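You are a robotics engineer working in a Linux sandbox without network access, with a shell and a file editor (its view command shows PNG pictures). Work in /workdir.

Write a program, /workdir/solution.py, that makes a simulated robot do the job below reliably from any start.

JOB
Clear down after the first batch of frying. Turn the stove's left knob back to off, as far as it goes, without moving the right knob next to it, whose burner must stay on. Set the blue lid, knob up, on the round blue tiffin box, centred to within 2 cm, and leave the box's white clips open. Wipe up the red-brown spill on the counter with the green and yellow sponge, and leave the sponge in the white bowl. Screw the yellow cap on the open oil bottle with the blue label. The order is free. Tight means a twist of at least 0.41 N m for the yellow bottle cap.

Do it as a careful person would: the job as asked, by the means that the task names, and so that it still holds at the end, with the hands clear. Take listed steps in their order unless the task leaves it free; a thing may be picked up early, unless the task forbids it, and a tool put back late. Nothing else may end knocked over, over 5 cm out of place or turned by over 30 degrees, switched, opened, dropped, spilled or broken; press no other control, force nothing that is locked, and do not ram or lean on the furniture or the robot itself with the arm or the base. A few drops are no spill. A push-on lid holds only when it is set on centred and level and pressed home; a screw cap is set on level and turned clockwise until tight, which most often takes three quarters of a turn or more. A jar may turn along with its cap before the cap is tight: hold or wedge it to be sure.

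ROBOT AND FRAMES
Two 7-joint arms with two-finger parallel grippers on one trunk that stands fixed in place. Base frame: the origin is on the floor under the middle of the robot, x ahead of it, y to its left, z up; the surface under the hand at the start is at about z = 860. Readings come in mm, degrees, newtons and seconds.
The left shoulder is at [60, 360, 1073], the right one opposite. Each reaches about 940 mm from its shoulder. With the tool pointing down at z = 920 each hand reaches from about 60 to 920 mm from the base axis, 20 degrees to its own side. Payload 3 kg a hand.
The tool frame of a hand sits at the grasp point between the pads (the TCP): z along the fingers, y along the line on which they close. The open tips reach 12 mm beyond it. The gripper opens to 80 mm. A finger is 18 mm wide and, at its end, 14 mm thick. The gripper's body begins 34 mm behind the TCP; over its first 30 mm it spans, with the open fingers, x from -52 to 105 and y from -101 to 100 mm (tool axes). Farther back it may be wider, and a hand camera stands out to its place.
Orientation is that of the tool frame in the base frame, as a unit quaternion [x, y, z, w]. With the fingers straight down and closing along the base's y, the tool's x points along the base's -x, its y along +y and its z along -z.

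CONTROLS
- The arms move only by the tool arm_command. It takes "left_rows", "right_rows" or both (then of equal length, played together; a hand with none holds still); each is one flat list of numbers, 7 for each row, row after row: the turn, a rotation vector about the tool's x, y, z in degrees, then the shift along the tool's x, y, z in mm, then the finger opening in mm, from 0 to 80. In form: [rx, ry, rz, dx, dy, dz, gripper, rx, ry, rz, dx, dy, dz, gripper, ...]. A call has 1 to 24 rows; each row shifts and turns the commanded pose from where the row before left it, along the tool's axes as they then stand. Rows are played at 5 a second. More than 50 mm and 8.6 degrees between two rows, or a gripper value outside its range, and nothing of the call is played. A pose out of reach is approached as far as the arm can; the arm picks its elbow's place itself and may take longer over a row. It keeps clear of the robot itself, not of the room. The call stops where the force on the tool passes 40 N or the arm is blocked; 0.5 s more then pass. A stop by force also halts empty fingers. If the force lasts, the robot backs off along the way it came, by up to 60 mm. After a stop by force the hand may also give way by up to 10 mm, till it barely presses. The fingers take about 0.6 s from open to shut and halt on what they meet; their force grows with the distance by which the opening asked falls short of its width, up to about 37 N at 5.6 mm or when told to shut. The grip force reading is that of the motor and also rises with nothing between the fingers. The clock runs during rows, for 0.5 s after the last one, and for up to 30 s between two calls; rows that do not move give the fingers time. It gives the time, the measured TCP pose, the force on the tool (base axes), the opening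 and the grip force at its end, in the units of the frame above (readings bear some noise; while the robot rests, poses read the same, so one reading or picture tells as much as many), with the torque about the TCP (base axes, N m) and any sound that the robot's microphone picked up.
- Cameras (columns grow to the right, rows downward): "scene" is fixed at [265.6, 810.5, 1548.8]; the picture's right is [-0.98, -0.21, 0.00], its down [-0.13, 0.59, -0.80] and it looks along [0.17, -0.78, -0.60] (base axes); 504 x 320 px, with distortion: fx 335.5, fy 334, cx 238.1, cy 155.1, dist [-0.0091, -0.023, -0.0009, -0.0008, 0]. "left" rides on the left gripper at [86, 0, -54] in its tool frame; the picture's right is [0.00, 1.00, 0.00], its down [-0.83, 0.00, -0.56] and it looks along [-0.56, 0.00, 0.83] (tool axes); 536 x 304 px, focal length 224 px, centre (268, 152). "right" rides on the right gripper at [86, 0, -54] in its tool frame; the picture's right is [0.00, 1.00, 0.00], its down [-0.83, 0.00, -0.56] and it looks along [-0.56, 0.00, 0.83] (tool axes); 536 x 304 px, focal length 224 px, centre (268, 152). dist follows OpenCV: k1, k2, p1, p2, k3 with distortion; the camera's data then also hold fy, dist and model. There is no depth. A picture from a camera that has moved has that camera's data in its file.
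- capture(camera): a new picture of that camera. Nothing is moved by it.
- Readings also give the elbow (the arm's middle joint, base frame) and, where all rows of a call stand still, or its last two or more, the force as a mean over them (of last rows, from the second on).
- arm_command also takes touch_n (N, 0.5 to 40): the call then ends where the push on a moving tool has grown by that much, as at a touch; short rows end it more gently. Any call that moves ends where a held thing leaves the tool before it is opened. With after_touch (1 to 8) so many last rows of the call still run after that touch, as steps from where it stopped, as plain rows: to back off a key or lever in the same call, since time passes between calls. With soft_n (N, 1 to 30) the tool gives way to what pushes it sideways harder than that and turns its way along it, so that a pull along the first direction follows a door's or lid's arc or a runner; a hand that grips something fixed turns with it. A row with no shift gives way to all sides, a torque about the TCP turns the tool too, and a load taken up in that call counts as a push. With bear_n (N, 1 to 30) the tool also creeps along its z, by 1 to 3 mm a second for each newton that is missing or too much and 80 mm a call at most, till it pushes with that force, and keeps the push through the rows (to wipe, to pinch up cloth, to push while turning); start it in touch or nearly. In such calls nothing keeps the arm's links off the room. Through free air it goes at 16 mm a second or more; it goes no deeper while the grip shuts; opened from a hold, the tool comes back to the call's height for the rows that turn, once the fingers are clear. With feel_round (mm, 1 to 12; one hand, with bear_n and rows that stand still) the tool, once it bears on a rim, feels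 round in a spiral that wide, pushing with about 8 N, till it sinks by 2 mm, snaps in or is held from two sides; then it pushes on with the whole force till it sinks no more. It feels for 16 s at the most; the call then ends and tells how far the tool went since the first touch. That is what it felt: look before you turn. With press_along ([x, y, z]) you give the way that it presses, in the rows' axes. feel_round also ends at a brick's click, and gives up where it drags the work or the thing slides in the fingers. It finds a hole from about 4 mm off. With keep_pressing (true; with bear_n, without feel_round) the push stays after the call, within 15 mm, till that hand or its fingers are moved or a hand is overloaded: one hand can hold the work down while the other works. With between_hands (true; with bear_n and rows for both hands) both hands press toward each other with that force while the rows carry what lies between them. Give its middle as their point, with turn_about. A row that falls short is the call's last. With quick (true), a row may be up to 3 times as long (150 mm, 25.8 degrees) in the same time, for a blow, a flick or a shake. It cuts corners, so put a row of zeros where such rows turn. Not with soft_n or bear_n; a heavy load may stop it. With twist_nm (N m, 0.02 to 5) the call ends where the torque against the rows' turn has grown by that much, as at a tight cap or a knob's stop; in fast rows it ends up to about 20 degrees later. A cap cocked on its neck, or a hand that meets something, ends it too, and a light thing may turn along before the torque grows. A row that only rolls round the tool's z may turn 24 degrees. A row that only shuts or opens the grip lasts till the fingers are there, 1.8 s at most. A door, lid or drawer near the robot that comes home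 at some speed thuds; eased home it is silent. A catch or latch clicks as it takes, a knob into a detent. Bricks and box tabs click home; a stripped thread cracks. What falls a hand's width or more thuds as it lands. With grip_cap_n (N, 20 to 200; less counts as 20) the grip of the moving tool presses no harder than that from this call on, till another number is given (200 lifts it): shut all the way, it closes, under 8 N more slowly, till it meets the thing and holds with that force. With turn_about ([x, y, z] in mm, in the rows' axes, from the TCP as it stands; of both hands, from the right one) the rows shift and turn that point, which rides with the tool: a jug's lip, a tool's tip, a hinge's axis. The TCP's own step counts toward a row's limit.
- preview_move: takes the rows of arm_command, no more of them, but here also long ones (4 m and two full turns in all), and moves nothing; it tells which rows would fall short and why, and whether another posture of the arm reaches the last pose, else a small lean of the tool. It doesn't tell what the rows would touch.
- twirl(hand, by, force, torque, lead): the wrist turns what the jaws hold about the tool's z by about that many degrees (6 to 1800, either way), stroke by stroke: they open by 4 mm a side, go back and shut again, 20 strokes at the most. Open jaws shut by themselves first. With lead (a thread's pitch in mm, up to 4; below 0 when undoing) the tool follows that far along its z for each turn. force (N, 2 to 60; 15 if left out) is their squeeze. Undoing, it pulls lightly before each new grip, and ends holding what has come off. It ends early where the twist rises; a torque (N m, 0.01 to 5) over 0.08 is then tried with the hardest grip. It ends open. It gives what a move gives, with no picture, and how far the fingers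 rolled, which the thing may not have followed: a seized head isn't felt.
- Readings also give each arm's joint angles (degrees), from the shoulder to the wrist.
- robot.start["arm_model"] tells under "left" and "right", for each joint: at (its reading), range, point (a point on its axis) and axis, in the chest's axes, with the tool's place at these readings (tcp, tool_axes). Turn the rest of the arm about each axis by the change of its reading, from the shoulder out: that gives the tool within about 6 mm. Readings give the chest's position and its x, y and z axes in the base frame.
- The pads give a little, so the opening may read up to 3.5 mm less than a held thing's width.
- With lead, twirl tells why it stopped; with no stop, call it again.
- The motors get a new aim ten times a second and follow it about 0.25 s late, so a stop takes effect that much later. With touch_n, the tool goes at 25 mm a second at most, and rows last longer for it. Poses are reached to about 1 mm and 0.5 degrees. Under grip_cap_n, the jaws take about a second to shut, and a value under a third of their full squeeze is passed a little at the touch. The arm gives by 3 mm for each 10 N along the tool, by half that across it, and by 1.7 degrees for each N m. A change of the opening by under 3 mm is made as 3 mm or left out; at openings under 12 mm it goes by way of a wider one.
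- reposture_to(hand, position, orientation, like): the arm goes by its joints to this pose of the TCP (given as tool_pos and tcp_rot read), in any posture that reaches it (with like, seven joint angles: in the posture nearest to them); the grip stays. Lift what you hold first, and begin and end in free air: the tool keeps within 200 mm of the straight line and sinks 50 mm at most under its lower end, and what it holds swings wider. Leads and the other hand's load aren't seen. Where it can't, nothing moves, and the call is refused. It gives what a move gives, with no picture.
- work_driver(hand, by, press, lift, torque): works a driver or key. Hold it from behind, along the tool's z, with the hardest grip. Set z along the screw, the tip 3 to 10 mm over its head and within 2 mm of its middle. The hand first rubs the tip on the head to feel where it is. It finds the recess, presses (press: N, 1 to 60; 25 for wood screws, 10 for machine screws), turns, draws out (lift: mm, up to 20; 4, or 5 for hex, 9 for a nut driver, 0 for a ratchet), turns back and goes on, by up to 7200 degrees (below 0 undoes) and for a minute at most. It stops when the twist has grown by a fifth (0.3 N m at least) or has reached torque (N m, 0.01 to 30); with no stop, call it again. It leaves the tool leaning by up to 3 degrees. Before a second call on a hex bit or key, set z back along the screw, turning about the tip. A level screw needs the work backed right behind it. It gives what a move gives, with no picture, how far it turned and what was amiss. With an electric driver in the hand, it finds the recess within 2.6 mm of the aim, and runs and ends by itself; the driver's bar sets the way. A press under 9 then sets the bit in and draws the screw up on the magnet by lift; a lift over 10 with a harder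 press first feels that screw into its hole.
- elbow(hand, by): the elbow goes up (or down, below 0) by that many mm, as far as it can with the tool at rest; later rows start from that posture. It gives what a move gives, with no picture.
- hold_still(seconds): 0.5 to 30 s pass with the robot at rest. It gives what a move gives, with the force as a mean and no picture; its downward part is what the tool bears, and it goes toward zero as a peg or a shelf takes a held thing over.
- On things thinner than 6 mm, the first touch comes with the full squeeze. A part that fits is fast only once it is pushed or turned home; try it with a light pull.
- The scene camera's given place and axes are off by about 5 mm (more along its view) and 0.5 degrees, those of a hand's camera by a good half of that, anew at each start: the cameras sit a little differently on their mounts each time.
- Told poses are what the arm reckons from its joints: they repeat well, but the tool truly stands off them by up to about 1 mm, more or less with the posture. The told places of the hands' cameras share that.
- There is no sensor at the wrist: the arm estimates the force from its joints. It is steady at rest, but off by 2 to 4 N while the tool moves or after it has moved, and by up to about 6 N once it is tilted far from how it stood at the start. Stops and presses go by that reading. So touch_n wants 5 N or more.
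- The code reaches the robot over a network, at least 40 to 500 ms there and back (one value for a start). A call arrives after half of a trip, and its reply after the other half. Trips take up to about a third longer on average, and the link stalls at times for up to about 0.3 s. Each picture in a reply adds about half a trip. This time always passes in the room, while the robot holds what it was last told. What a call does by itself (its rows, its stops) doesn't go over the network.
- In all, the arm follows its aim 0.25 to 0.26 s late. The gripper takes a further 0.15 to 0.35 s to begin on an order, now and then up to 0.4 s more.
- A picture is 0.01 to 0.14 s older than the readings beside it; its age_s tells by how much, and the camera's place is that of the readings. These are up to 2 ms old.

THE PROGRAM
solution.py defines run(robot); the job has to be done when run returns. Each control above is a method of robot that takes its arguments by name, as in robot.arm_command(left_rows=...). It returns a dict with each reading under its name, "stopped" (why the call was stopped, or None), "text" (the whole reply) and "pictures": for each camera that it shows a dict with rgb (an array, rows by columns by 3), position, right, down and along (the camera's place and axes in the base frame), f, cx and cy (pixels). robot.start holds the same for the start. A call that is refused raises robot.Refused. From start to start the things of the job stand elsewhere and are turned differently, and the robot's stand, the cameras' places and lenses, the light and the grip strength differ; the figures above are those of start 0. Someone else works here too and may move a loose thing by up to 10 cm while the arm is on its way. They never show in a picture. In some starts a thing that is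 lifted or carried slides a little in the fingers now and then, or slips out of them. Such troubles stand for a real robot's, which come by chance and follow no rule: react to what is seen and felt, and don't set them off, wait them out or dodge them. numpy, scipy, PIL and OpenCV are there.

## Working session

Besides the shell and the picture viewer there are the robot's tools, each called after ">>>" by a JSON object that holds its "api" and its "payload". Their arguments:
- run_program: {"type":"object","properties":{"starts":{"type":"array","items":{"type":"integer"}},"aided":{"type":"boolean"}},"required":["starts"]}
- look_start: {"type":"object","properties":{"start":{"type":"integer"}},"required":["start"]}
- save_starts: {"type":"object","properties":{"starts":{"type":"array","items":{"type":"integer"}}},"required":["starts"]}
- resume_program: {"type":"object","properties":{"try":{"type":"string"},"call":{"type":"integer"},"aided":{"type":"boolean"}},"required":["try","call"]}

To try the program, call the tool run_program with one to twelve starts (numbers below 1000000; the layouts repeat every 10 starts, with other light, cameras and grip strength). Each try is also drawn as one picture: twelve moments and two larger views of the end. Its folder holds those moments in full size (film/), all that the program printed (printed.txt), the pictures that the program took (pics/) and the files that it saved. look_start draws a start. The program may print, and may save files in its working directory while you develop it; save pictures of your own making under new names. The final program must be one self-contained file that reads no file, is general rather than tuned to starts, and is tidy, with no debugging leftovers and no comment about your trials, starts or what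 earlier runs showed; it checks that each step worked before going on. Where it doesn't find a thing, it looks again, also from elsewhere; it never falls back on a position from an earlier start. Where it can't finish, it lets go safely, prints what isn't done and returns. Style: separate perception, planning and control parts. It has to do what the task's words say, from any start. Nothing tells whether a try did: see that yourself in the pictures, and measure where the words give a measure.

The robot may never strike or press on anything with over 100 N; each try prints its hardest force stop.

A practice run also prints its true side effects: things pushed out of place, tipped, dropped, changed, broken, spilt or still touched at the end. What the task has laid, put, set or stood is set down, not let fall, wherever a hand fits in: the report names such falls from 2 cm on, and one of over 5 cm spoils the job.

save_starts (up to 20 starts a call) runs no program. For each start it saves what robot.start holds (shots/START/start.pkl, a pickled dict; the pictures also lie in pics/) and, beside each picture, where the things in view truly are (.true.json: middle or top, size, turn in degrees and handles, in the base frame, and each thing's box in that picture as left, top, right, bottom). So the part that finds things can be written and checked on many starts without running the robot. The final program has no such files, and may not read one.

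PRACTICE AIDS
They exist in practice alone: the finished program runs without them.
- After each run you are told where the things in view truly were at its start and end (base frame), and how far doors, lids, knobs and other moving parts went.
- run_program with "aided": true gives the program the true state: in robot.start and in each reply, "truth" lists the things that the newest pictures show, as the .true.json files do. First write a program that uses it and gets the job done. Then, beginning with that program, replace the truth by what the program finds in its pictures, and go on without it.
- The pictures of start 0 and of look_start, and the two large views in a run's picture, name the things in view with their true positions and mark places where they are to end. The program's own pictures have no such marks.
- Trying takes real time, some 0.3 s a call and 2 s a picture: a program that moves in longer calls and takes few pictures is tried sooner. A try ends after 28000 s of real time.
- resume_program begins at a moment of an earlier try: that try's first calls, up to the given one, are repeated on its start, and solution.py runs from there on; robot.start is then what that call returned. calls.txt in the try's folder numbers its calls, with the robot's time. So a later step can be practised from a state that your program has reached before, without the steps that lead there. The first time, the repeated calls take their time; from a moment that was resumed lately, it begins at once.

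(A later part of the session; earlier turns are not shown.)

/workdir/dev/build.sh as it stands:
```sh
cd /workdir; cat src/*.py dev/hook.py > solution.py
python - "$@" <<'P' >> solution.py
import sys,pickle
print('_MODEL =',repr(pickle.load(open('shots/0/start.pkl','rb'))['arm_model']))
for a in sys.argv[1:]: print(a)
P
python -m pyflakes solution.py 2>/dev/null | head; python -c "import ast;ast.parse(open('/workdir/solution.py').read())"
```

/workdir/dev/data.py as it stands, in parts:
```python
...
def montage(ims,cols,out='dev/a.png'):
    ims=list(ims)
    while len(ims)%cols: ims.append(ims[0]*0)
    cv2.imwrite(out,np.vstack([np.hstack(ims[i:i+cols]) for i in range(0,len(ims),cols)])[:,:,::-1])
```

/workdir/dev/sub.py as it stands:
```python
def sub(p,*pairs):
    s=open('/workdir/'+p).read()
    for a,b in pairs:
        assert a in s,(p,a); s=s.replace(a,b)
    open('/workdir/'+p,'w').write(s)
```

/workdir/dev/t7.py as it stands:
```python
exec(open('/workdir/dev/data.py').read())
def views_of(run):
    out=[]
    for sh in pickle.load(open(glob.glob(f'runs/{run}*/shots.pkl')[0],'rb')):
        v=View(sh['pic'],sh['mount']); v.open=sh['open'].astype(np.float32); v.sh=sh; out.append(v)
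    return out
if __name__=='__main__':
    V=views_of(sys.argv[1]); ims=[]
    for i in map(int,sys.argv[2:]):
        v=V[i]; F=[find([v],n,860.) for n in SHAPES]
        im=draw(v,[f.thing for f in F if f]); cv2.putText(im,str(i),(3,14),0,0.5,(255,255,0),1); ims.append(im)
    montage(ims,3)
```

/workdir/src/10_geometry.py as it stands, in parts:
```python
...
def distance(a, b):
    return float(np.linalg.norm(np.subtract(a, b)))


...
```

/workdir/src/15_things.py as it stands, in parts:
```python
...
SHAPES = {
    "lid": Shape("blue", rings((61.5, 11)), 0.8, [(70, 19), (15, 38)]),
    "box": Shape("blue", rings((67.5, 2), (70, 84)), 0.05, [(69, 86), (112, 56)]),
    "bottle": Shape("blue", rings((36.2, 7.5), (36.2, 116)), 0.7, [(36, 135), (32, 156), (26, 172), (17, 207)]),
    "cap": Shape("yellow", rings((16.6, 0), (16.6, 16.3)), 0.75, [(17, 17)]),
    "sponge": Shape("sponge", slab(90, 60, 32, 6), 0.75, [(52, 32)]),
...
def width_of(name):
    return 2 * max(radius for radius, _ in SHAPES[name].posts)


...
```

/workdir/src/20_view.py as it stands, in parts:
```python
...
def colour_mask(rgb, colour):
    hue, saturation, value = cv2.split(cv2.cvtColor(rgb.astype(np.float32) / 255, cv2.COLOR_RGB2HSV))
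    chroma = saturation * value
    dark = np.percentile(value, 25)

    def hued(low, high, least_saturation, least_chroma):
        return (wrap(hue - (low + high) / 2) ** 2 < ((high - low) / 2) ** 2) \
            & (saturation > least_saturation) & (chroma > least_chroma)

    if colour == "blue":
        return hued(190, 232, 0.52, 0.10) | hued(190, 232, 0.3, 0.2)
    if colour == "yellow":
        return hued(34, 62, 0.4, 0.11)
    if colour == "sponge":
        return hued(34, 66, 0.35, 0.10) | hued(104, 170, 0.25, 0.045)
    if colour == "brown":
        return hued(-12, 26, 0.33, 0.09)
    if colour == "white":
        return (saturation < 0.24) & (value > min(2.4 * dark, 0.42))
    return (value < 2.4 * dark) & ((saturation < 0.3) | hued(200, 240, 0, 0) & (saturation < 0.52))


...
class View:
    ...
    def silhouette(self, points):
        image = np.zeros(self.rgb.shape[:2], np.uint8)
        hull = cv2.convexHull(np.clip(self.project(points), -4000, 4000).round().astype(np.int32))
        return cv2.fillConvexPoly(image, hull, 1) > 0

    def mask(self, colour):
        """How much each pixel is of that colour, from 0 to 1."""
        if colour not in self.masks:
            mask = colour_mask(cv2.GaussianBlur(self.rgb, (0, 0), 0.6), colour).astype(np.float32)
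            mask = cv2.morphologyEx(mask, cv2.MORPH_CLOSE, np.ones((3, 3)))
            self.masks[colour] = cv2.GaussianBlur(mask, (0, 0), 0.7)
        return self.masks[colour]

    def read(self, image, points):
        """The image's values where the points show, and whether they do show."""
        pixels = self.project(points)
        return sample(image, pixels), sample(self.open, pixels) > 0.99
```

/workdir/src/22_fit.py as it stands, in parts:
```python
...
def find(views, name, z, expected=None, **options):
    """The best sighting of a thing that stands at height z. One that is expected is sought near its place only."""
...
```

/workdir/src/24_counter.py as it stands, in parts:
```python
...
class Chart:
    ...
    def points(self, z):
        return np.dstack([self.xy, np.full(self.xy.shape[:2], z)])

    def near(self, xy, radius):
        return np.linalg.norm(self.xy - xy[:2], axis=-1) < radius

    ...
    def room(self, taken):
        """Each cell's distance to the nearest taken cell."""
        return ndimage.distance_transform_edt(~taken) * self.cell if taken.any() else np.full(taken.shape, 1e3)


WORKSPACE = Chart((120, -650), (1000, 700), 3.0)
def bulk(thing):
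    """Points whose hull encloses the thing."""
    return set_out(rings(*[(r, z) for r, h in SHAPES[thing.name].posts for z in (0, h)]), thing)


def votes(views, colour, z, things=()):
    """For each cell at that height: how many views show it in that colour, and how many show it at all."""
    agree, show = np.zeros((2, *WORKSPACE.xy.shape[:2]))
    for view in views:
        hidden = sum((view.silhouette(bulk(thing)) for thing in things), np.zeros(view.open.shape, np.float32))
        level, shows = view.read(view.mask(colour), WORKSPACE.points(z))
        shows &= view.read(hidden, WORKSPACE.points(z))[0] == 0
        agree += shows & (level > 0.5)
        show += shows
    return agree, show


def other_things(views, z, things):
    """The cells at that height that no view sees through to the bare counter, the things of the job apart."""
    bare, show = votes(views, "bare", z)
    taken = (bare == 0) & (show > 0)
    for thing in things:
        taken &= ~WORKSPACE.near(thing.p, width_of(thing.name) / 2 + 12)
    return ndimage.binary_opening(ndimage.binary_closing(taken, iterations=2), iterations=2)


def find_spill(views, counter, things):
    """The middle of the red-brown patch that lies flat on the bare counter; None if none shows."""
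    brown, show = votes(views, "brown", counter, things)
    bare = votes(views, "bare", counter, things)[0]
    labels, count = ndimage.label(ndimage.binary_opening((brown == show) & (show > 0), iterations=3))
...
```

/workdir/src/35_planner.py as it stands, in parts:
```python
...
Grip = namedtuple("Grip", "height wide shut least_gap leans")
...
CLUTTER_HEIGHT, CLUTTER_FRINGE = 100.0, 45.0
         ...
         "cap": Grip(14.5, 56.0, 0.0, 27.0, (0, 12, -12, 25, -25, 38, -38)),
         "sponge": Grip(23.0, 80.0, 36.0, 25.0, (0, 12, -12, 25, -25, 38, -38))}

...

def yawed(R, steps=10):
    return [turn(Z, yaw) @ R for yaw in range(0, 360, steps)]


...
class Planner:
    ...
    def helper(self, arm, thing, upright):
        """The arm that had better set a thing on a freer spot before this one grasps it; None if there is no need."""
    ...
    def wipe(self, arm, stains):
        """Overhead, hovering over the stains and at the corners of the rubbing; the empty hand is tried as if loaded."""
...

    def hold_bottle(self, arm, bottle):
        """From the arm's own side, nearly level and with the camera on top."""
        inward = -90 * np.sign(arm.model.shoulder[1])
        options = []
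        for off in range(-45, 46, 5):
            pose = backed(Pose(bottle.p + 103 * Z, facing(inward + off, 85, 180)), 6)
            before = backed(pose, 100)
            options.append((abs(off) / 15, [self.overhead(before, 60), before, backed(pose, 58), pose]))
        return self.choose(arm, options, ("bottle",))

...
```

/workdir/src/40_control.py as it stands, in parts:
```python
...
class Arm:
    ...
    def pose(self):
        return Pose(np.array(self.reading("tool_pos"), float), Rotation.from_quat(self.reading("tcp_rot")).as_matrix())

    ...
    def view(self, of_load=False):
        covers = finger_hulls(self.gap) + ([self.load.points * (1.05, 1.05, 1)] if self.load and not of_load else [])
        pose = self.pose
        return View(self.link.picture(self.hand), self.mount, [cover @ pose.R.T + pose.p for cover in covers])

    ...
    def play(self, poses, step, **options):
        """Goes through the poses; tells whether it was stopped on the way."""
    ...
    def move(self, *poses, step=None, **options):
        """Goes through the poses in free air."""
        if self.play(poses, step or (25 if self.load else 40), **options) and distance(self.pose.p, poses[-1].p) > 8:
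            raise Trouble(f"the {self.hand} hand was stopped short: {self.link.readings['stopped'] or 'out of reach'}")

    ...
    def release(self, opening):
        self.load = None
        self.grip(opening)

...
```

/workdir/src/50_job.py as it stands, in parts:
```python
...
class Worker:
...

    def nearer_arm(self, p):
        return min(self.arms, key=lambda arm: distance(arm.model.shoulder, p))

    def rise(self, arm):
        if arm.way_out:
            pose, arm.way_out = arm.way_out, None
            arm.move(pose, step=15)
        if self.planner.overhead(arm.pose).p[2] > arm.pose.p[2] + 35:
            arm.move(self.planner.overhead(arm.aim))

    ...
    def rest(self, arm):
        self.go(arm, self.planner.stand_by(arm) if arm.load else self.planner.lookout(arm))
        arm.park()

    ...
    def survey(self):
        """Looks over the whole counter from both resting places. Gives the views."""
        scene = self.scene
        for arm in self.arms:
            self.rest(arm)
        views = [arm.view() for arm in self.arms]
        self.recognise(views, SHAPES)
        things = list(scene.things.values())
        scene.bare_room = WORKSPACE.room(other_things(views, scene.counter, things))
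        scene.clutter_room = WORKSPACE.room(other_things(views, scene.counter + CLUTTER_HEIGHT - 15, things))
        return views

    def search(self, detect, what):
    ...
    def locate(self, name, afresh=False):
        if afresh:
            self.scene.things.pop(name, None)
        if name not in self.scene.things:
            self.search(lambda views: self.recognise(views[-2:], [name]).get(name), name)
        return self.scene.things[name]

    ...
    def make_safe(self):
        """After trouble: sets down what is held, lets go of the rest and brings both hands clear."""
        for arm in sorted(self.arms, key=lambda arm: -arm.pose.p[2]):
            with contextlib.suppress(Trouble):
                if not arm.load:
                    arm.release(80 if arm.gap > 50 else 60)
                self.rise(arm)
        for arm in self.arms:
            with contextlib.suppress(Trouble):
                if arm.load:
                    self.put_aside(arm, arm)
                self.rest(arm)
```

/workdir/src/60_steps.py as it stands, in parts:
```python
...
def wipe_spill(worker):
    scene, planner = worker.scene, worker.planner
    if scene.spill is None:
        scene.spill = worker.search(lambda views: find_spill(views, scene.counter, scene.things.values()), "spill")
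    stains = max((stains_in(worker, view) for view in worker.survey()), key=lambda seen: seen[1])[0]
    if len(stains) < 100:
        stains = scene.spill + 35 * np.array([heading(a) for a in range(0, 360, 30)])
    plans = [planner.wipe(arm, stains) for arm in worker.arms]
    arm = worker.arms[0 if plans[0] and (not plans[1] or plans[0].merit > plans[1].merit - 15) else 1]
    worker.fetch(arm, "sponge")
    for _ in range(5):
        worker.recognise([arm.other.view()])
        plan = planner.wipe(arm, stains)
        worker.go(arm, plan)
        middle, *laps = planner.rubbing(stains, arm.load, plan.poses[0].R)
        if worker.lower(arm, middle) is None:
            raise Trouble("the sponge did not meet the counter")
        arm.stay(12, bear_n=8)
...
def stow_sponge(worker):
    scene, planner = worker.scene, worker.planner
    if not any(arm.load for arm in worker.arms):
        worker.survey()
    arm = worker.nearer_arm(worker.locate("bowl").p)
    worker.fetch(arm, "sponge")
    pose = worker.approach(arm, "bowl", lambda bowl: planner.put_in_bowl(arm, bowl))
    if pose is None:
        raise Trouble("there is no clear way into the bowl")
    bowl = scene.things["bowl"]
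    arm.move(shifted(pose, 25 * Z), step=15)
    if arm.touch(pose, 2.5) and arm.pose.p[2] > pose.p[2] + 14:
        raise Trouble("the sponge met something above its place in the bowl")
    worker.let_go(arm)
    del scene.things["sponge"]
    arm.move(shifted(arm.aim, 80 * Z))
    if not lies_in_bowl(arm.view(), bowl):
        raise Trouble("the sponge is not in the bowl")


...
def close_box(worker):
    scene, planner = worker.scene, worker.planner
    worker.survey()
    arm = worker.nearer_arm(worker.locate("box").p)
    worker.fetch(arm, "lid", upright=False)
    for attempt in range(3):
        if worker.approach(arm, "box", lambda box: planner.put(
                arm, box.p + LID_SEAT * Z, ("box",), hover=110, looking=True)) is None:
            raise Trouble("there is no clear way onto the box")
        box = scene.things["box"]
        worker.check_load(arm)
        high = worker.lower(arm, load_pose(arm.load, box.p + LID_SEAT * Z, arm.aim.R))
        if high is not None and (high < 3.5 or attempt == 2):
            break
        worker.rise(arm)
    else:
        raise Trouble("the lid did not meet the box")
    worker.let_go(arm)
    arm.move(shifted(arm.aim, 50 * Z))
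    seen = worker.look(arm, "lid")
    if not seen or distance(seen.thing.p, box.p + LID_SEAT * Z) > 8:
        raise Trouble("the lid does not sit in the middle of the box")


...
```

View /workdir/dev/a.png

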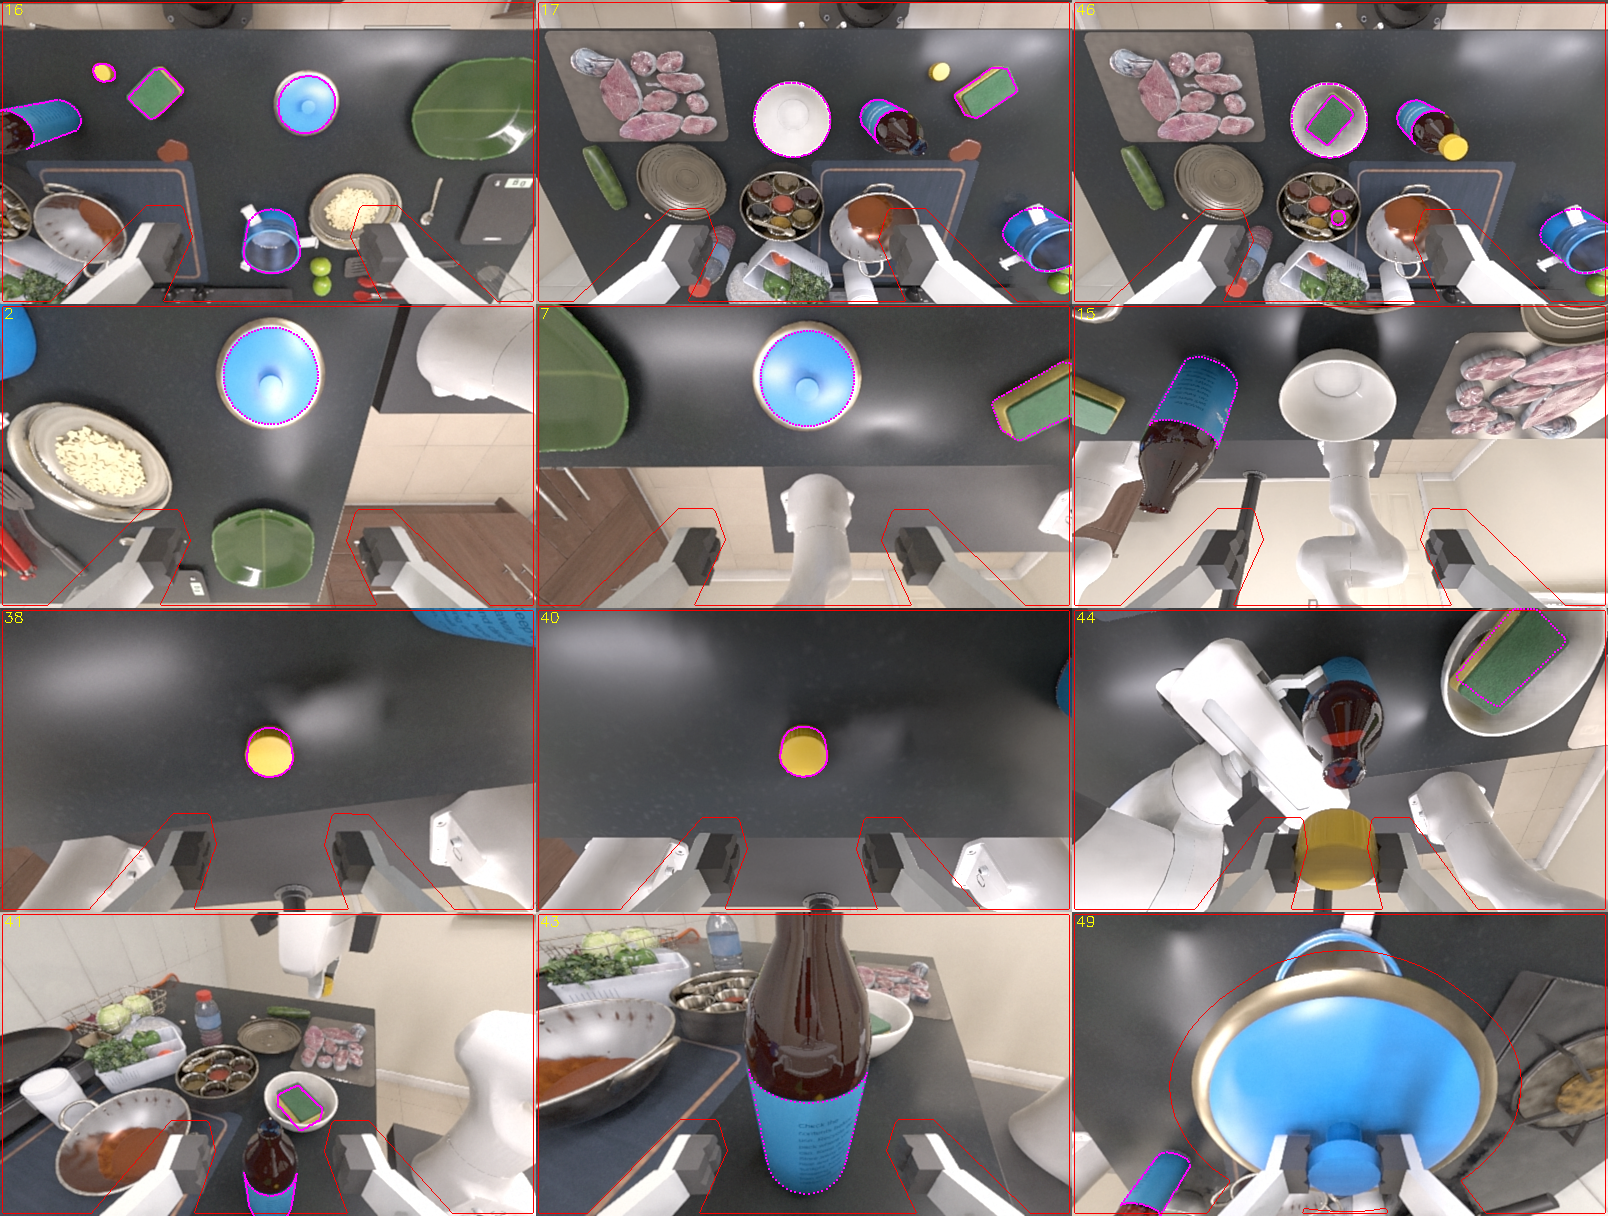

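```bash
cd /workdir; cat > dev/t8.py <<'E'
__name__='x'; exec(open('/workdir/dev/t7.py').read())
V=views_of(sys.argv[1]); vs=[V[int(i)] for i in sys.argv[2:]]
things=[f.thing for n in SHAPES if (f:=find(vs,n,860.))]
ims=[]
top=np.dstack([np.max([v.read(v.rgb[...,c].astype(np.float32),WORKSPACE.points(860))[0]*v.read(v.open,WORKSPACE.points(860))[1] for v in vs],0) for c in range(3)])
top=(255*(top/255)**.7).astype(np.uint8)
for z in (860,945):
    t=other_things(vs,z,things); im=top.copy(); im[t]=im[t]//2+np.array([120,0,0],np.uint8); ims.append(cv2.resize(im[::-1,::-1],None,fx=1.6,fy=1.6))
montage(ims,2)
E
python dev/t8.py 017 16 17
```

```text
(no output)
```

View /workdir/dev/a.png

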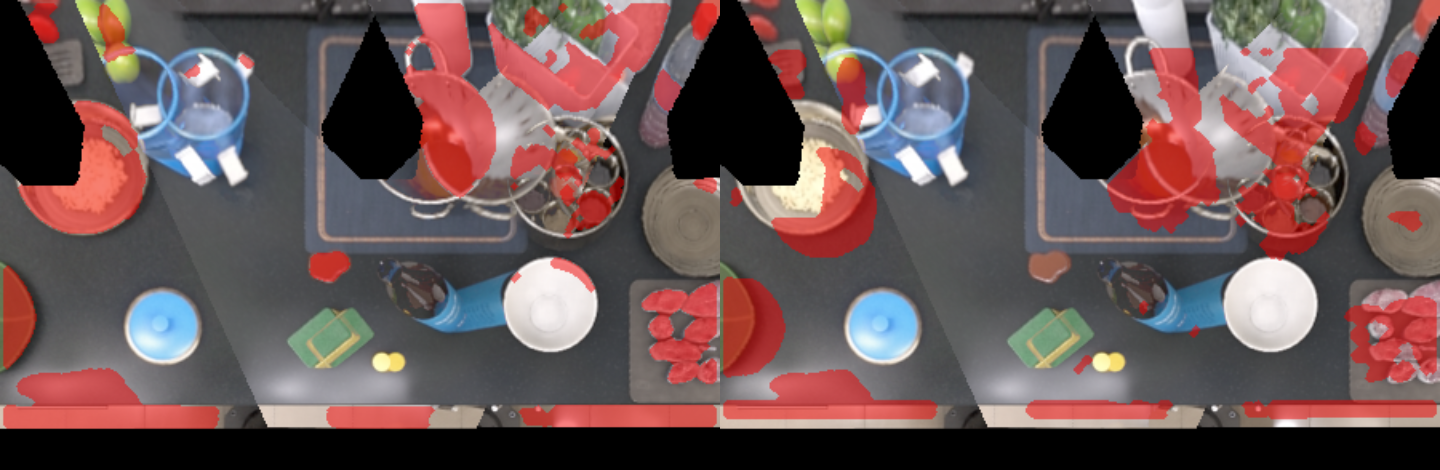

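```bash
cd /workdir; python - <<'E'
exec(open('dev/sub.py').read())
sub('src/20_view.py',
('''    return (value < 2.4 * dark) & ((saturation < 0.3) | hued(200, 240, 0, 0) & (saturation < 0.52))
''','''    bare = (value < 2.4 * dark) & ((saturation < 0.3) | hued(200, 240, 0, 0) & (saturation < 0.52))
    # Glare fades into the dark counter without an edge.
    smooth, count = ndimage.label(ndimage.gaussian_gradient_magnitude(np.log(value + 0.1), 1.2) < 0.045)
    mostly_bare = np.r_[False, ndimage.mean(bare, smooth, range(1, count + 1)) > 0.6]
    return bare | mostly_bare[smooth] & (saturation < 0.3)
'''))
sub('src/24_counter.py',
('''    """The cells at that height that no view sees through to the bare counter, the things of the job apart."""
    bare, show = votes(views, "bare", z)
    taken = (bare == 0) & (show > 0)
    for thing in things:
        taken &= ~WORKSPACE.near(thing.p, width_of(thing.name) / 2 + 12)
    return ndimage.binary_opening(ndimage.binary_closing(taken, iterations=2), iterations=2)
''','''    """The cells at that height that no view sees through to the bare counter, the things of the job apart."""
    bare, show = votes(views, "bare", z, things)
    taken = (bare == 0) & (show > 0)
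    return ndimage.binary_opening(ndimage.binary_closing(taken, iterations=2), iterations=2)


def front_edge(views, counter):
    """How far ahead the bare counter begins."""
    bare, show = votes(views, "bare", counter)
    is_counter = bare.sum(1) > 0.7 * show.sum(1)
    return WORKSPACE.xy[np.argmax(ndimage.binary_opening(is_counter, iterations=3)), 0, 0]
'''),
('''        hidden = sum((view.silhouette(bulk(thing)) for thing in things), np.zeros(view.open.shape, np.float32))
        level, shows = view.read(view.mask(colour), WORKSPACE.points(z))
        shows &= view.read(hidden, WORKSPACE.points(z))[0] == 0
''','''        level, shows = view.read(view.mask(colour), WORKSPACE.points(z))
        shows &= ~behind(view, things, WORKSPACE.points(z))
'''),
('''def votes(''','''def behind(view, things, points):
    """Which of the points lie in line with one of the things."""
    hidden = np.zeros(view.open.shape, bool)
    for thing in things:
        hidden |= view.silhouette(bulk(thing))
    return view.read(ndimage.binary_dilation(hidden, iterations=3) * 1.0, points)[0] > 0


def votes('''),
('''    for thing in things:
        shows &= view.read(ndimage.binary_dilation(view.silhouette(bulk(thing)), iterations=3) * 1.0, points)[0] == 0
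    shows &= chart.near(centre, 108)
''','''    shows &= chart.near(centre, 108) & ~behind(view, things, points)
'''))
E
sed -i 's/^ims=\[\]/ims=[]; print(front_edge(vs,860))/' dev/t8.py; python dev/t8.py 017 16 17
```

```text
243.0
```

View /workdir/dev/a.png

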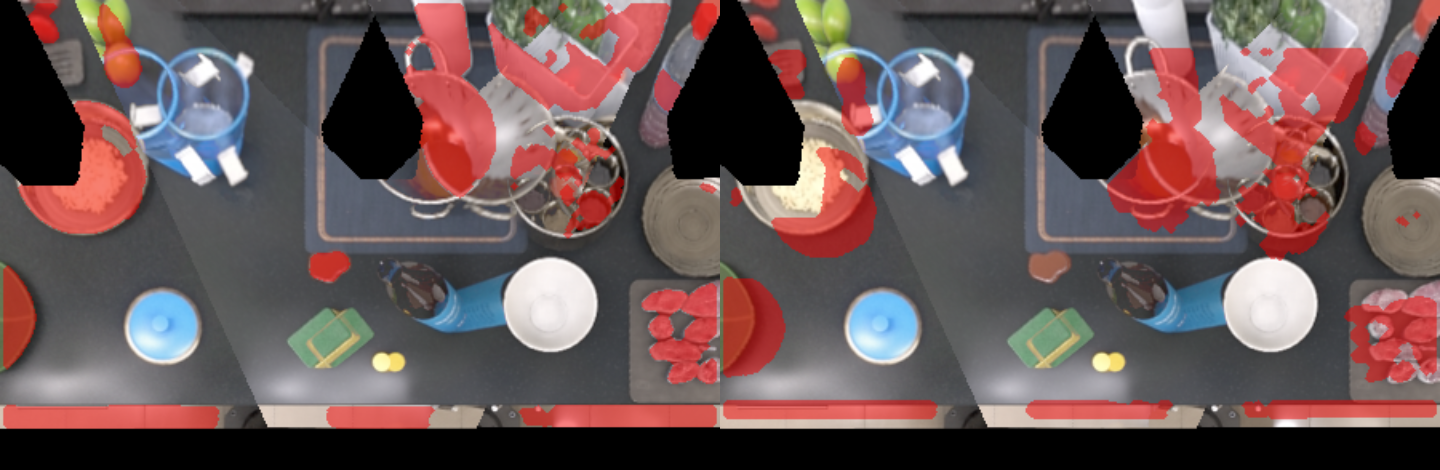

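```bash
cd /workdir; python - <<'E'
exec(open('dev/sub.py').read())
sub('src/50_job.py',
('''        things = list(scene.things.values())
        scene.bare_room = WORKSPACE.room(other_things(views, scene.counter, things))
        scene.clutter_room = WORKSPACE.room(other_things(views, scene.counter + CLUTTER_HEIGHT - 15, things))
''','''        things = list(scene.things.values())
        on_counter = WORKSPACE.xy[..., 0] > front_edge(views, scene.counter) + 20
        scene.bare_room = WORKSPACE.room(other_things(views, scene.counter, things) | ~on_counter)
        scene.clutter_room = WORKSPACE.room(other_things(views, scene.counter + CLUTTER_HEIGHT - 15, things) & on_counter)
'''),
('''        for arm in self.arms:
            self.rest(arm)
        views''','''        for arm in self.upper_first():
            self.rest(arm)
        views'''),
('''    def rise(self, arm):''','''    def upper_first(self):
        return sorted(self.arms, key=lambda arm: -arm.pose.p[2])

    def rise(self, arm):'''),
('''        for arm in sorted(self.arms, key=lambda arm: -arm.pose.p[2]):
            with contextlib.suppress(Trouble):
                if not arm.load:
                    arm.release(80 if arm.gap > 50 else 60)
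                self.rise(arm)
''','''        for arm in self.upper_first():
            with contextlib.suppress(Trouble):
                if not arm.load:
                    arm.release(80 if arm.gap > 50 else 60)
                    self.rest(arm)
'''))
sub('src/40_control.py',
('''        if self.play(poses, step or (25 if self.load else 40), **options) and distance(self.pose.p, poses[-1].p) > 8:
''','''        step = step or (25 if self.load else 40)
        stopped = self.play(poses, step, **options)
        # A soft load that settles in the fingers can pass for one that has left them.
        if stopped and self.load and len(poses) == 1 and "left the tool" in str(self.link.readings["stopped"]):
            stopped = self.play(poses, step, **options)
        if stopped and distance(self.pose.p, poses[-1].p) > 8:
'''))
sub('src/35_planner.py',('Grip(23.0, 80.0, 36.0, 25.0','Grip(23.0, 80.0, 32.0, 25.0'),
('''    def hold_bottle(self''','''    def wiper(self, arms, stains):
        """The arm that gets at the stains best, with the least setting aside of the sponge on its way to the bowl."""
        sponge, bowl = self.scene.things["sponge"], self.scene.things["bowl"]

        def worth(arm):
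            plan = self.wipe(arm, stains)
            detours = plan and bool(self.helper(arm, sponge, True)) + (arm is not nearest(arms, bowl.p))
            return plan.merit - 8 * detours if plan else -np.inf

        return max(arms, key=worth)

    def hold_bottle(self'''),
('''def yawed(''','''def nearest(arms, p):
    return min(arms, key=lambda arm: distance(arm.model.shoulder, p))


def yawed('''))
sub('src/50_job.py',('''    def nearer_arm(self, p):
        return min(self.arms, key=lambda arm: distance(arm.model.shoulder, p))

''',''))
sub('src/60_steps.py',
('''    plans = [planner.wipe(arm, stains) for arm in worker.arms]
    arm = worker.arms[0 if plans[0] and (not plans[1] or plans[0].merit > plans[1].merit - 15) else 1]
''','''    worker.locate("sponge")
    worker.locate("bowl")
    arm = planner.wiper(worker.arms, stains)
'''),
('worker.nearer_arm(worker.locate("bowl").p)','nearest(worker.arms, worker.locate("bowl").p)'),
('worker.nearer_arm(worker.locate("box").p)','nearest(worker.arms, worker.locate("box").p)'))
E
bash dev/build.sh
```

```text
(no output)
```

>>> {"api": "run_program", "payload": {"starts": [0,1,12,6], "aided": true}}

```text
start 0: the program ran to its end; ended at 488 s after 264 calls; force stops 0; side effects: none; picture: runs/018_start0/film.png
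truly, at the start (base frame, mm): left stove knob middle [934.0, 5.0, 906.0], turned to 90.0 degrees (shut 0.0, open 170.0); tiffin lid middle [325.0, 308.0, 879.0], turned 164.0 degrees; blue tiffin box middle [626.0, 216.0, 903.0], turned -175.0 degrees; sponge middle [319.0, 7.0, 876.0]; blue oil bottle middle [406.0, -117.0, 961.0], turned -8.0 degrees; right stove knob middle [934.0, -85.0, 906.0], turned to 90.0 degrees (shut 0.0, open 170.0); side tiffin clip middle [528.0, 200.0, 906.0], turned to 100.0 degrees (shut 0.0, open 100.0); kadai pan middle [674.0, -240.0, 908.0], turned -90.0 degrees; back tiffin clip middle [694.0, 144.0, 906.0], turned to 100.0 degrees (shut 0.0, open 100.0); cereal bowl middle [385.0, -388.0, 894.0], turned -125.0 degrees; mustard cup middle [602.0, -401.0, 885.0], turned -90.0 degrees; yellow bottle cap middle [320.0, -130.0, 868.0], turned -90.0 degrees; front tiffin clip middle [667.0, 307.0, 906.0], turned to 100.0 degrees (shut 0.0, open 100.0); cumin cup middle [563.0, -449.0, 885.0], turned -90.0 degrees; coriander cup middle [663.0, -411.0, 885.0], turned -90.0 degrees; blue work mat middle [734.0, -183.0, 861.0], turned -90.0 degrees
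truly, at the end (base frame, mm): left stove knob middle [934.0, 5.0, 906.0], turned to -0.0 degrees (shut 0.0, open 170.0); tiffin lid middle [626.0, 215.0, 960.0], turned -106.0 degrees; blue tiffin box middle [626.0, 216.0, 903.0], turned -175.0 degrees; sponge middle [385.0, -387.0, 900.0]; mixing bowl top [385.0, -388.0, 868.0], turned -125.0 degrees; blue oil bottle middle [407.0, -119.0, 961.0], turned -16.0 degrees; right stove knob middle [934.0, -85.0, 906.0], turned to 90.0 degrees (shut 0.0, open 170.0); yellow bottle cap middle [407.0, -119.0, 1057.0], turned -89.0 degrees; cereal bowl middle [385.0, -388.0, 894.0], turned -125.0 degrees; side tiffin clip middle [528.0, 200.0, 906.0], turned to 100.0 degrees (shut 0.0, open 100.0)
truly, parts that move: left stove knob turns from 0 (shut) to 170 (open) degrees: 90 at the start, -0 to 90 on the way, -0 at the end; right stove knob turns from 0 (shut) to 170 (open) degrees: 90 at the start, 90 to 90 on the way, 90 at the end; side tiffin clip turns from 0 (shut) to 100 (open) degrees: 100 at the start, 100 to 100 on the way, 100 at the end; back tiffin clip turns from 0 (shut) to 100 (open) degrees: 100 at the start, 100 to 100 on the way, 100 at the end; front tiffin clip turns from 0 (shut) to 100 (open) degrees: 100 at the start, 100 to 100 on the way, 100 at the end; left counter cupboard door turns from 0 (shut) to 108 (open) degrees: 0 at the start, 0 to 0 on the way, 0 at the end; top counter unit drawer slides from 0 (shut) to 475 (open) mm: 0 at the start, 0 to 0 on the way, 0 at the end
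Done: calibrate the hand cameras.
Done: turn the left knob off.
Done: wipe up the spill.
Done: leave the sponge in the bowl.
Done: screw the cap on the oil bottle.
Trying to set the lid on the box: the box could not be closed in on.
Done: set the lid on the box.
calls 264 cpu 41

start 1: the program ran to its end; ended at 561 s after 308 calls; force stops 0; side effects: none; picture: runs/018_start1/film.png
truly, at the start (base frame, mm): left stove knob middle [934.0, 55.0, 906.0], turned to 90.0 degrees (shut 0.0, open 170.0); tiffin lid middle [320.0, 211.0, 879.0], turned 171.0 degrees; blue tiffin box middle [570.0, 243.0, 903.0], turned 57.0 degrees; sponge middle [318.0, 76.0, 876.0]; blue oil bottle middle [314.0, -173.0, 961.0], turned 41.0 degrees; right stove knob middle [934.0, -35.0, 906.0], turned to 90.0 degrees (shut 0.0, open 170.0); front tiffin clip middle [615.0, 154.0, 906.0], turned to 100.0 degrees (shut 0.0, open 100.0); back tiffin clip middle [471.0, 235.0, 906.0], turned to 100.0 degrees (shut 0.0, open 100.0); side tiffin clip middle [619.0, 330.0, 906.0], turned to 100.0 degrees (shut 0.0, open 100.0); mustard cup middle [602.0, -351.0, 885.0], turned -90.0 degrees; cumin cup middle [563.0, -399.0, 885.0], turned -90.0 degrees; kadai pan middle [674.0, -190.0, 908.0], turned -90.0 degrees; cereal bowl middle [396.0, -414.0, 894.0], turned 163.0 degrees; coriander cup middle [663.0, -361.0, 885.0], turned -90.0 degrees; chilli cup middle [624.0, -409.0, 885.0], turned -90.0 degrees; spice spoon middle [687.0, -431.0, 907.0], turned -110.0 degrees
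truly, at the end (base frame, mm): left stove knob middle [934.0, 55.0, 906.0], turned to 0.0 degrees (shut 0.0, open 170.0); tiffin lid middle [349.0, 208.0, 879.0], turned 171.0 degrees; blue tiffin box middle [570.0, 243.0, 903.0], turned 57.0 degrees; sponge middle [394.0, -413.0, 901.0]; mixing bowl top [396.0, -414.0, 868.0], turned 163.0 degrees; blue oil bottle middle [314.0, -170.0, 961.0], turned 45.0 degrees; right stove knob middle [934.0, -35.0, 906.0], turned to 90.0 degrees (shut 0.0, open 170.0); yellow bottle cap middle [314.0, -170.0, 1057.0], turned -94.0 degrees; back tiffin clip middle [471.0, 235.0, 906.0], turned to 100.0 degrees (shut 0.0, open 100.0); cereal bowl middle [396.0, -414.0, 894.0], turned 163.0 degrees
truly, parts that move: left stove knob turns from 0 (shut) to 170 (open) degrees: 90 at the start, -0 to 90 on the way, 0 at the end; right stove knob turns from 0 (shut) to 170 (open) degrees: 90 at the start, 90 to 90 on the way, 90 at the end; front tiffin clip turns from 0 (shut) to 100 (open) degrees: 100 at the start, 100 to 100 on the way, 100 at the end; back tiffin clip turns from 0 (shut) to 100 (open) degrees: 100 at the start, 100 to 100 on the way, 100 at the end; side tiffin clip turns from 0 (shut) to 100 (open) degrees: 100 at the start, 100 to 100 on the way, 100 at the end; left counter cupboard door turns from 0 (shut) to 108 (open) degrees: 0 at the start, 0 to 0 on the way, 0 at the end; top counter unit drawer slides from 0 (shut) to 475 (open) mm: 0 at the start, 0 to 0 on the way, 0 at the end
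Done: calibrate the hand cameras.
Done: turn the left knob off.
Done: wipe up the spill.
Done: leave the sponge in the bowl.
Done: screw the cap on the oil bottle.
Trying to set the lid on the box: the box could not be closed in on.
Trying to set the lid on the box: the fingers closed without the lid.
Trying to set the lid on the box: the box could not be closed in on.
Trying to set the lid on the box: the lid slipped out of the left hand.
NOT DONE: set the lid on the box.
calls 308 cpu 67

start 12: the program ran to its end; ended at 413 s after 203 calls; force stops 0; side effects: none; picture: runs/018_start12/film.png
truly, at the start (base frame, mm): left stove knob middle [934.0, 105.0, 906.0], turned to 90.0 degrees (shut 0.0, open 170.0); tiffin lid middle [455.0, 273.0, 879.0], turned -45.0 degrees; blue tiffin box middle [762.0, 283.0, 903.0], turned 23.0 degrees; sponge middle [387.0, 59.0, 876.0]; mixing bowl top [345.0, -338.0, 868.0], turned 9.0 degrees; blue oil bottle middle [436.0, -71.0, 961.0], turned 99.0 degrees; right stove knob middle [934.0, 15.0, 906.0], turned to 90.0 degrees (shut 0.0, open 170.0); kadai pan middle [674.0, -140.0, 908.0], turned -90.0 degrees; mustard cup middle [602.0, -301.0, 885.0], turned -90.0 degrees; back tiffin clip middle [675.0, 331.0, 906.0], turned to 100.0 degrees (shut 0.0, open 100.0); cumin cup middle [562.0, -350.0, 885.0], turned -90.0 degrees; coriander cup middle [663.0, -311.0, 885.0], turned -90.0 degrees; yellow bottle cap middle [320.0, -30.0, 868.0], turned -90.0 degrees; cereal bowl middle [345.0, -338.0, 894.0], turned 9.0 degrees; chilli cup middle [624.0, -359.0, 885.0], turned -90.0 degrees; round spice box middle [624.0, -359.0, 890.0], turned -90.0 degrees
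truly, at the end (base frame, mm): left stove knob middle [934.0, 105.0, 906.0], turned to -0.0 degrees (shut 0.0, open 170.0); tiffin lid middle [760.0, 283.0, 960.0], turned -15.0 degrees; blue tiffin box middle [762.0, 283.0, 903.0], turned 23.0 degrees; sponge middle [344.0, -337.0, 900.0]; mixing bowl top [345.0, -338.0, 868.0], turned 9.0 degrees; blue oil bottle middle [436.0, -72.0, 961.0], turned 102.0 degrees; right stove knob middle [934.0, 15.0, 906.0], turned to 90.0 degrees (shut 0.0, open 170.0); yellow bottle cap middle [436.0, -72.0, 1057.0], turned -83.0 degrees; cereal bowl middle [345.0, -338.0, 894.0], turned 9.0 degrees
truly, parts that move: left stove knob turns from 0 (shut) to 170 (open) degrees: 90 at the start, -0 to 90 on the way, -0 at the end; right stove knob turns from 0 (shut) to 170 (open) degrees: 90 at the start, 90 to 90 on the way, 90 at the end; back tiffin clip turns from 0 (shut) to 100 (open) degrees: 100 at the start, 100 to 100 on the way, 100 at the end; front tiffin clip turns from 0 (shut) to 100 (open) degrees: 100 at the start, 100 to 100 on the way, 100 at the end; side tiffin clip turns from 0 (shut) to 100 (open) degrees: 100 at the start, 100 to 100 on the way, 100 at the end; left counter cupboard door turns from 0 (shut) to 108 (open) degrees: 0 at the start, 0 to 0 on the way, 0 at the end
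Done: calibrate the hand cameras.
Done: turn the left knob off.
Done: wipe up the spill.
Done: leave the sponge in the bowl.
Done: screw the cap on the oil bottle.
Trying to set the lid on the box: the fingers closed without the lid.
Done: set the lid on the box.
calls 203 cpu 29

start 6: the program ran to its end; ended at 450 s after 251 calls; force stops 0; side effects: tiffin clip2 was changed; picture: runs/018_start6/film.png
truly, at the start (base frame, mm): left stove knob middle [934.0, 105.0, 906.0], turned to 90.0 degrees (shut 0.0, open 170.0); tiffin lid middle [314.0, 291.0, 879.0], turned -148.0 degrees; blue tiffin box middle [515.0, 253.0, 903.0], turned 20.0 degrees; sponge middle [320.0, 96.0, 876.0]; blue oil bottle middle [475.0, -112.0, 961.0], turned -87.0 degrees; right stove knob middle [934.0, 15.0, 906.0], turned to 90.0 degrees (shut 0.0, open 170.0); front tiffin clip middle [498.0, 155.0, 906.0], turned to 100.0 degrees (shut 0.0, open 100.0); back tiffin clip middle [430.0, 305.0, 906.0], turned to 100.0 degrees (shut 0.0, open 100.0); side tiffin clip middle [606.0, 294.0, 906.0], turned to 100.0 degrees (shut 0.0, open 100.0); kadai pan middle [674.0, -140.0, 908.0], turned -90.0 degrees; mustard cup middle [602.0, -301.0, 885.0], turned -90.0 degrees; spice spoon middle [687.0, -381.0, 907.0], turned -110.0 degrees; coriander cup middle [663.0, -311.0, 885.0], turned -90.0 degrees; salt jar lid middle [879.0, -156.0, 967.0], turned -90.0 degrees; cumin cup middle [562.0, -350.0, 885.0], turned -90.0 degrees; chilli cup middle [624.0, -359.0, 885.0], turned -90.0 degrees
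truly, at the end (base frame, mm): left stove knob middle [934.0, 105.0, 906.0], turned to 0.0 degrees (shut 0.0, open 170.0); tiffin lid middle [513.0, 258.0, 960.0], turned -98.0 degrees; blue tiffin box middle [514.0, 258.0, 903.0], turned 25.0 degrees; sponge middle [353.0, -353.0, 900.0]; mixing bowl top [353.0, -352.0, 868.0], turned -15.0 degrees; blue oil bottle middle [475.0, -113.0, 961.0], turned -83.0 degrees; right stove knob middle [934.0, 15.0, 906.0], turned to 90.0 degrees (shut 0.0, open 170.0); yellow bottle cap middle [475.0, -113.0, 1057.0], turned -81.0 degrees; back tiffin clip middle [426.0, 303.0, 906.0], turned to 100.0 degrees (shut 0.0, open 100.0); cereal bowl middle [353.0, -352.0, 894.0], turned -15.0 degrees; front tiffin clip middle [507.0, 166.0, 931.0], turned to 43.3 degrees (shut 0.0, open 100.0)
truly, parts that move: left stove knob turns from 0 (shut) to 170 (open) degrees: 90 at the start, -0 to 90 on the way, 0 at the end; right stove knob turns from 0 (shut) to 170 (open) degrees: 90 at the start, 90 to 90 on the way, 90 at the end; front tiffin clip turns from 0 (shut) to 100 (open) degrees: 100 at the start, 43.3 to 100 on the way, 43.3 at the end; back tiffin clip turns from 0 (shut) to 100 (open) degrees: 100 at the start, 100 to 100 on the way, 100 at the end; side tiffin clip turns from 0 (shut) to 100 (open) degrees: 100 at the start, 100 to 100 on the way, 100 at the end; left counter cupboard door turns from 0 (shut) to 108 (open) degrees: 0 at the start, 0 to 0 on the way, 0 at the end
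Done: calibrate the hand cameras.
Done: turn the left knob off.
Done: wipe up the spill.
Done: leave the sponge in the bowl.
Done: screw the cap on the oil bottle.
Trying to set the lid on the box: the box could not be closed in on.
Done: set the lid on the box.
calls 251 cpu 36
```

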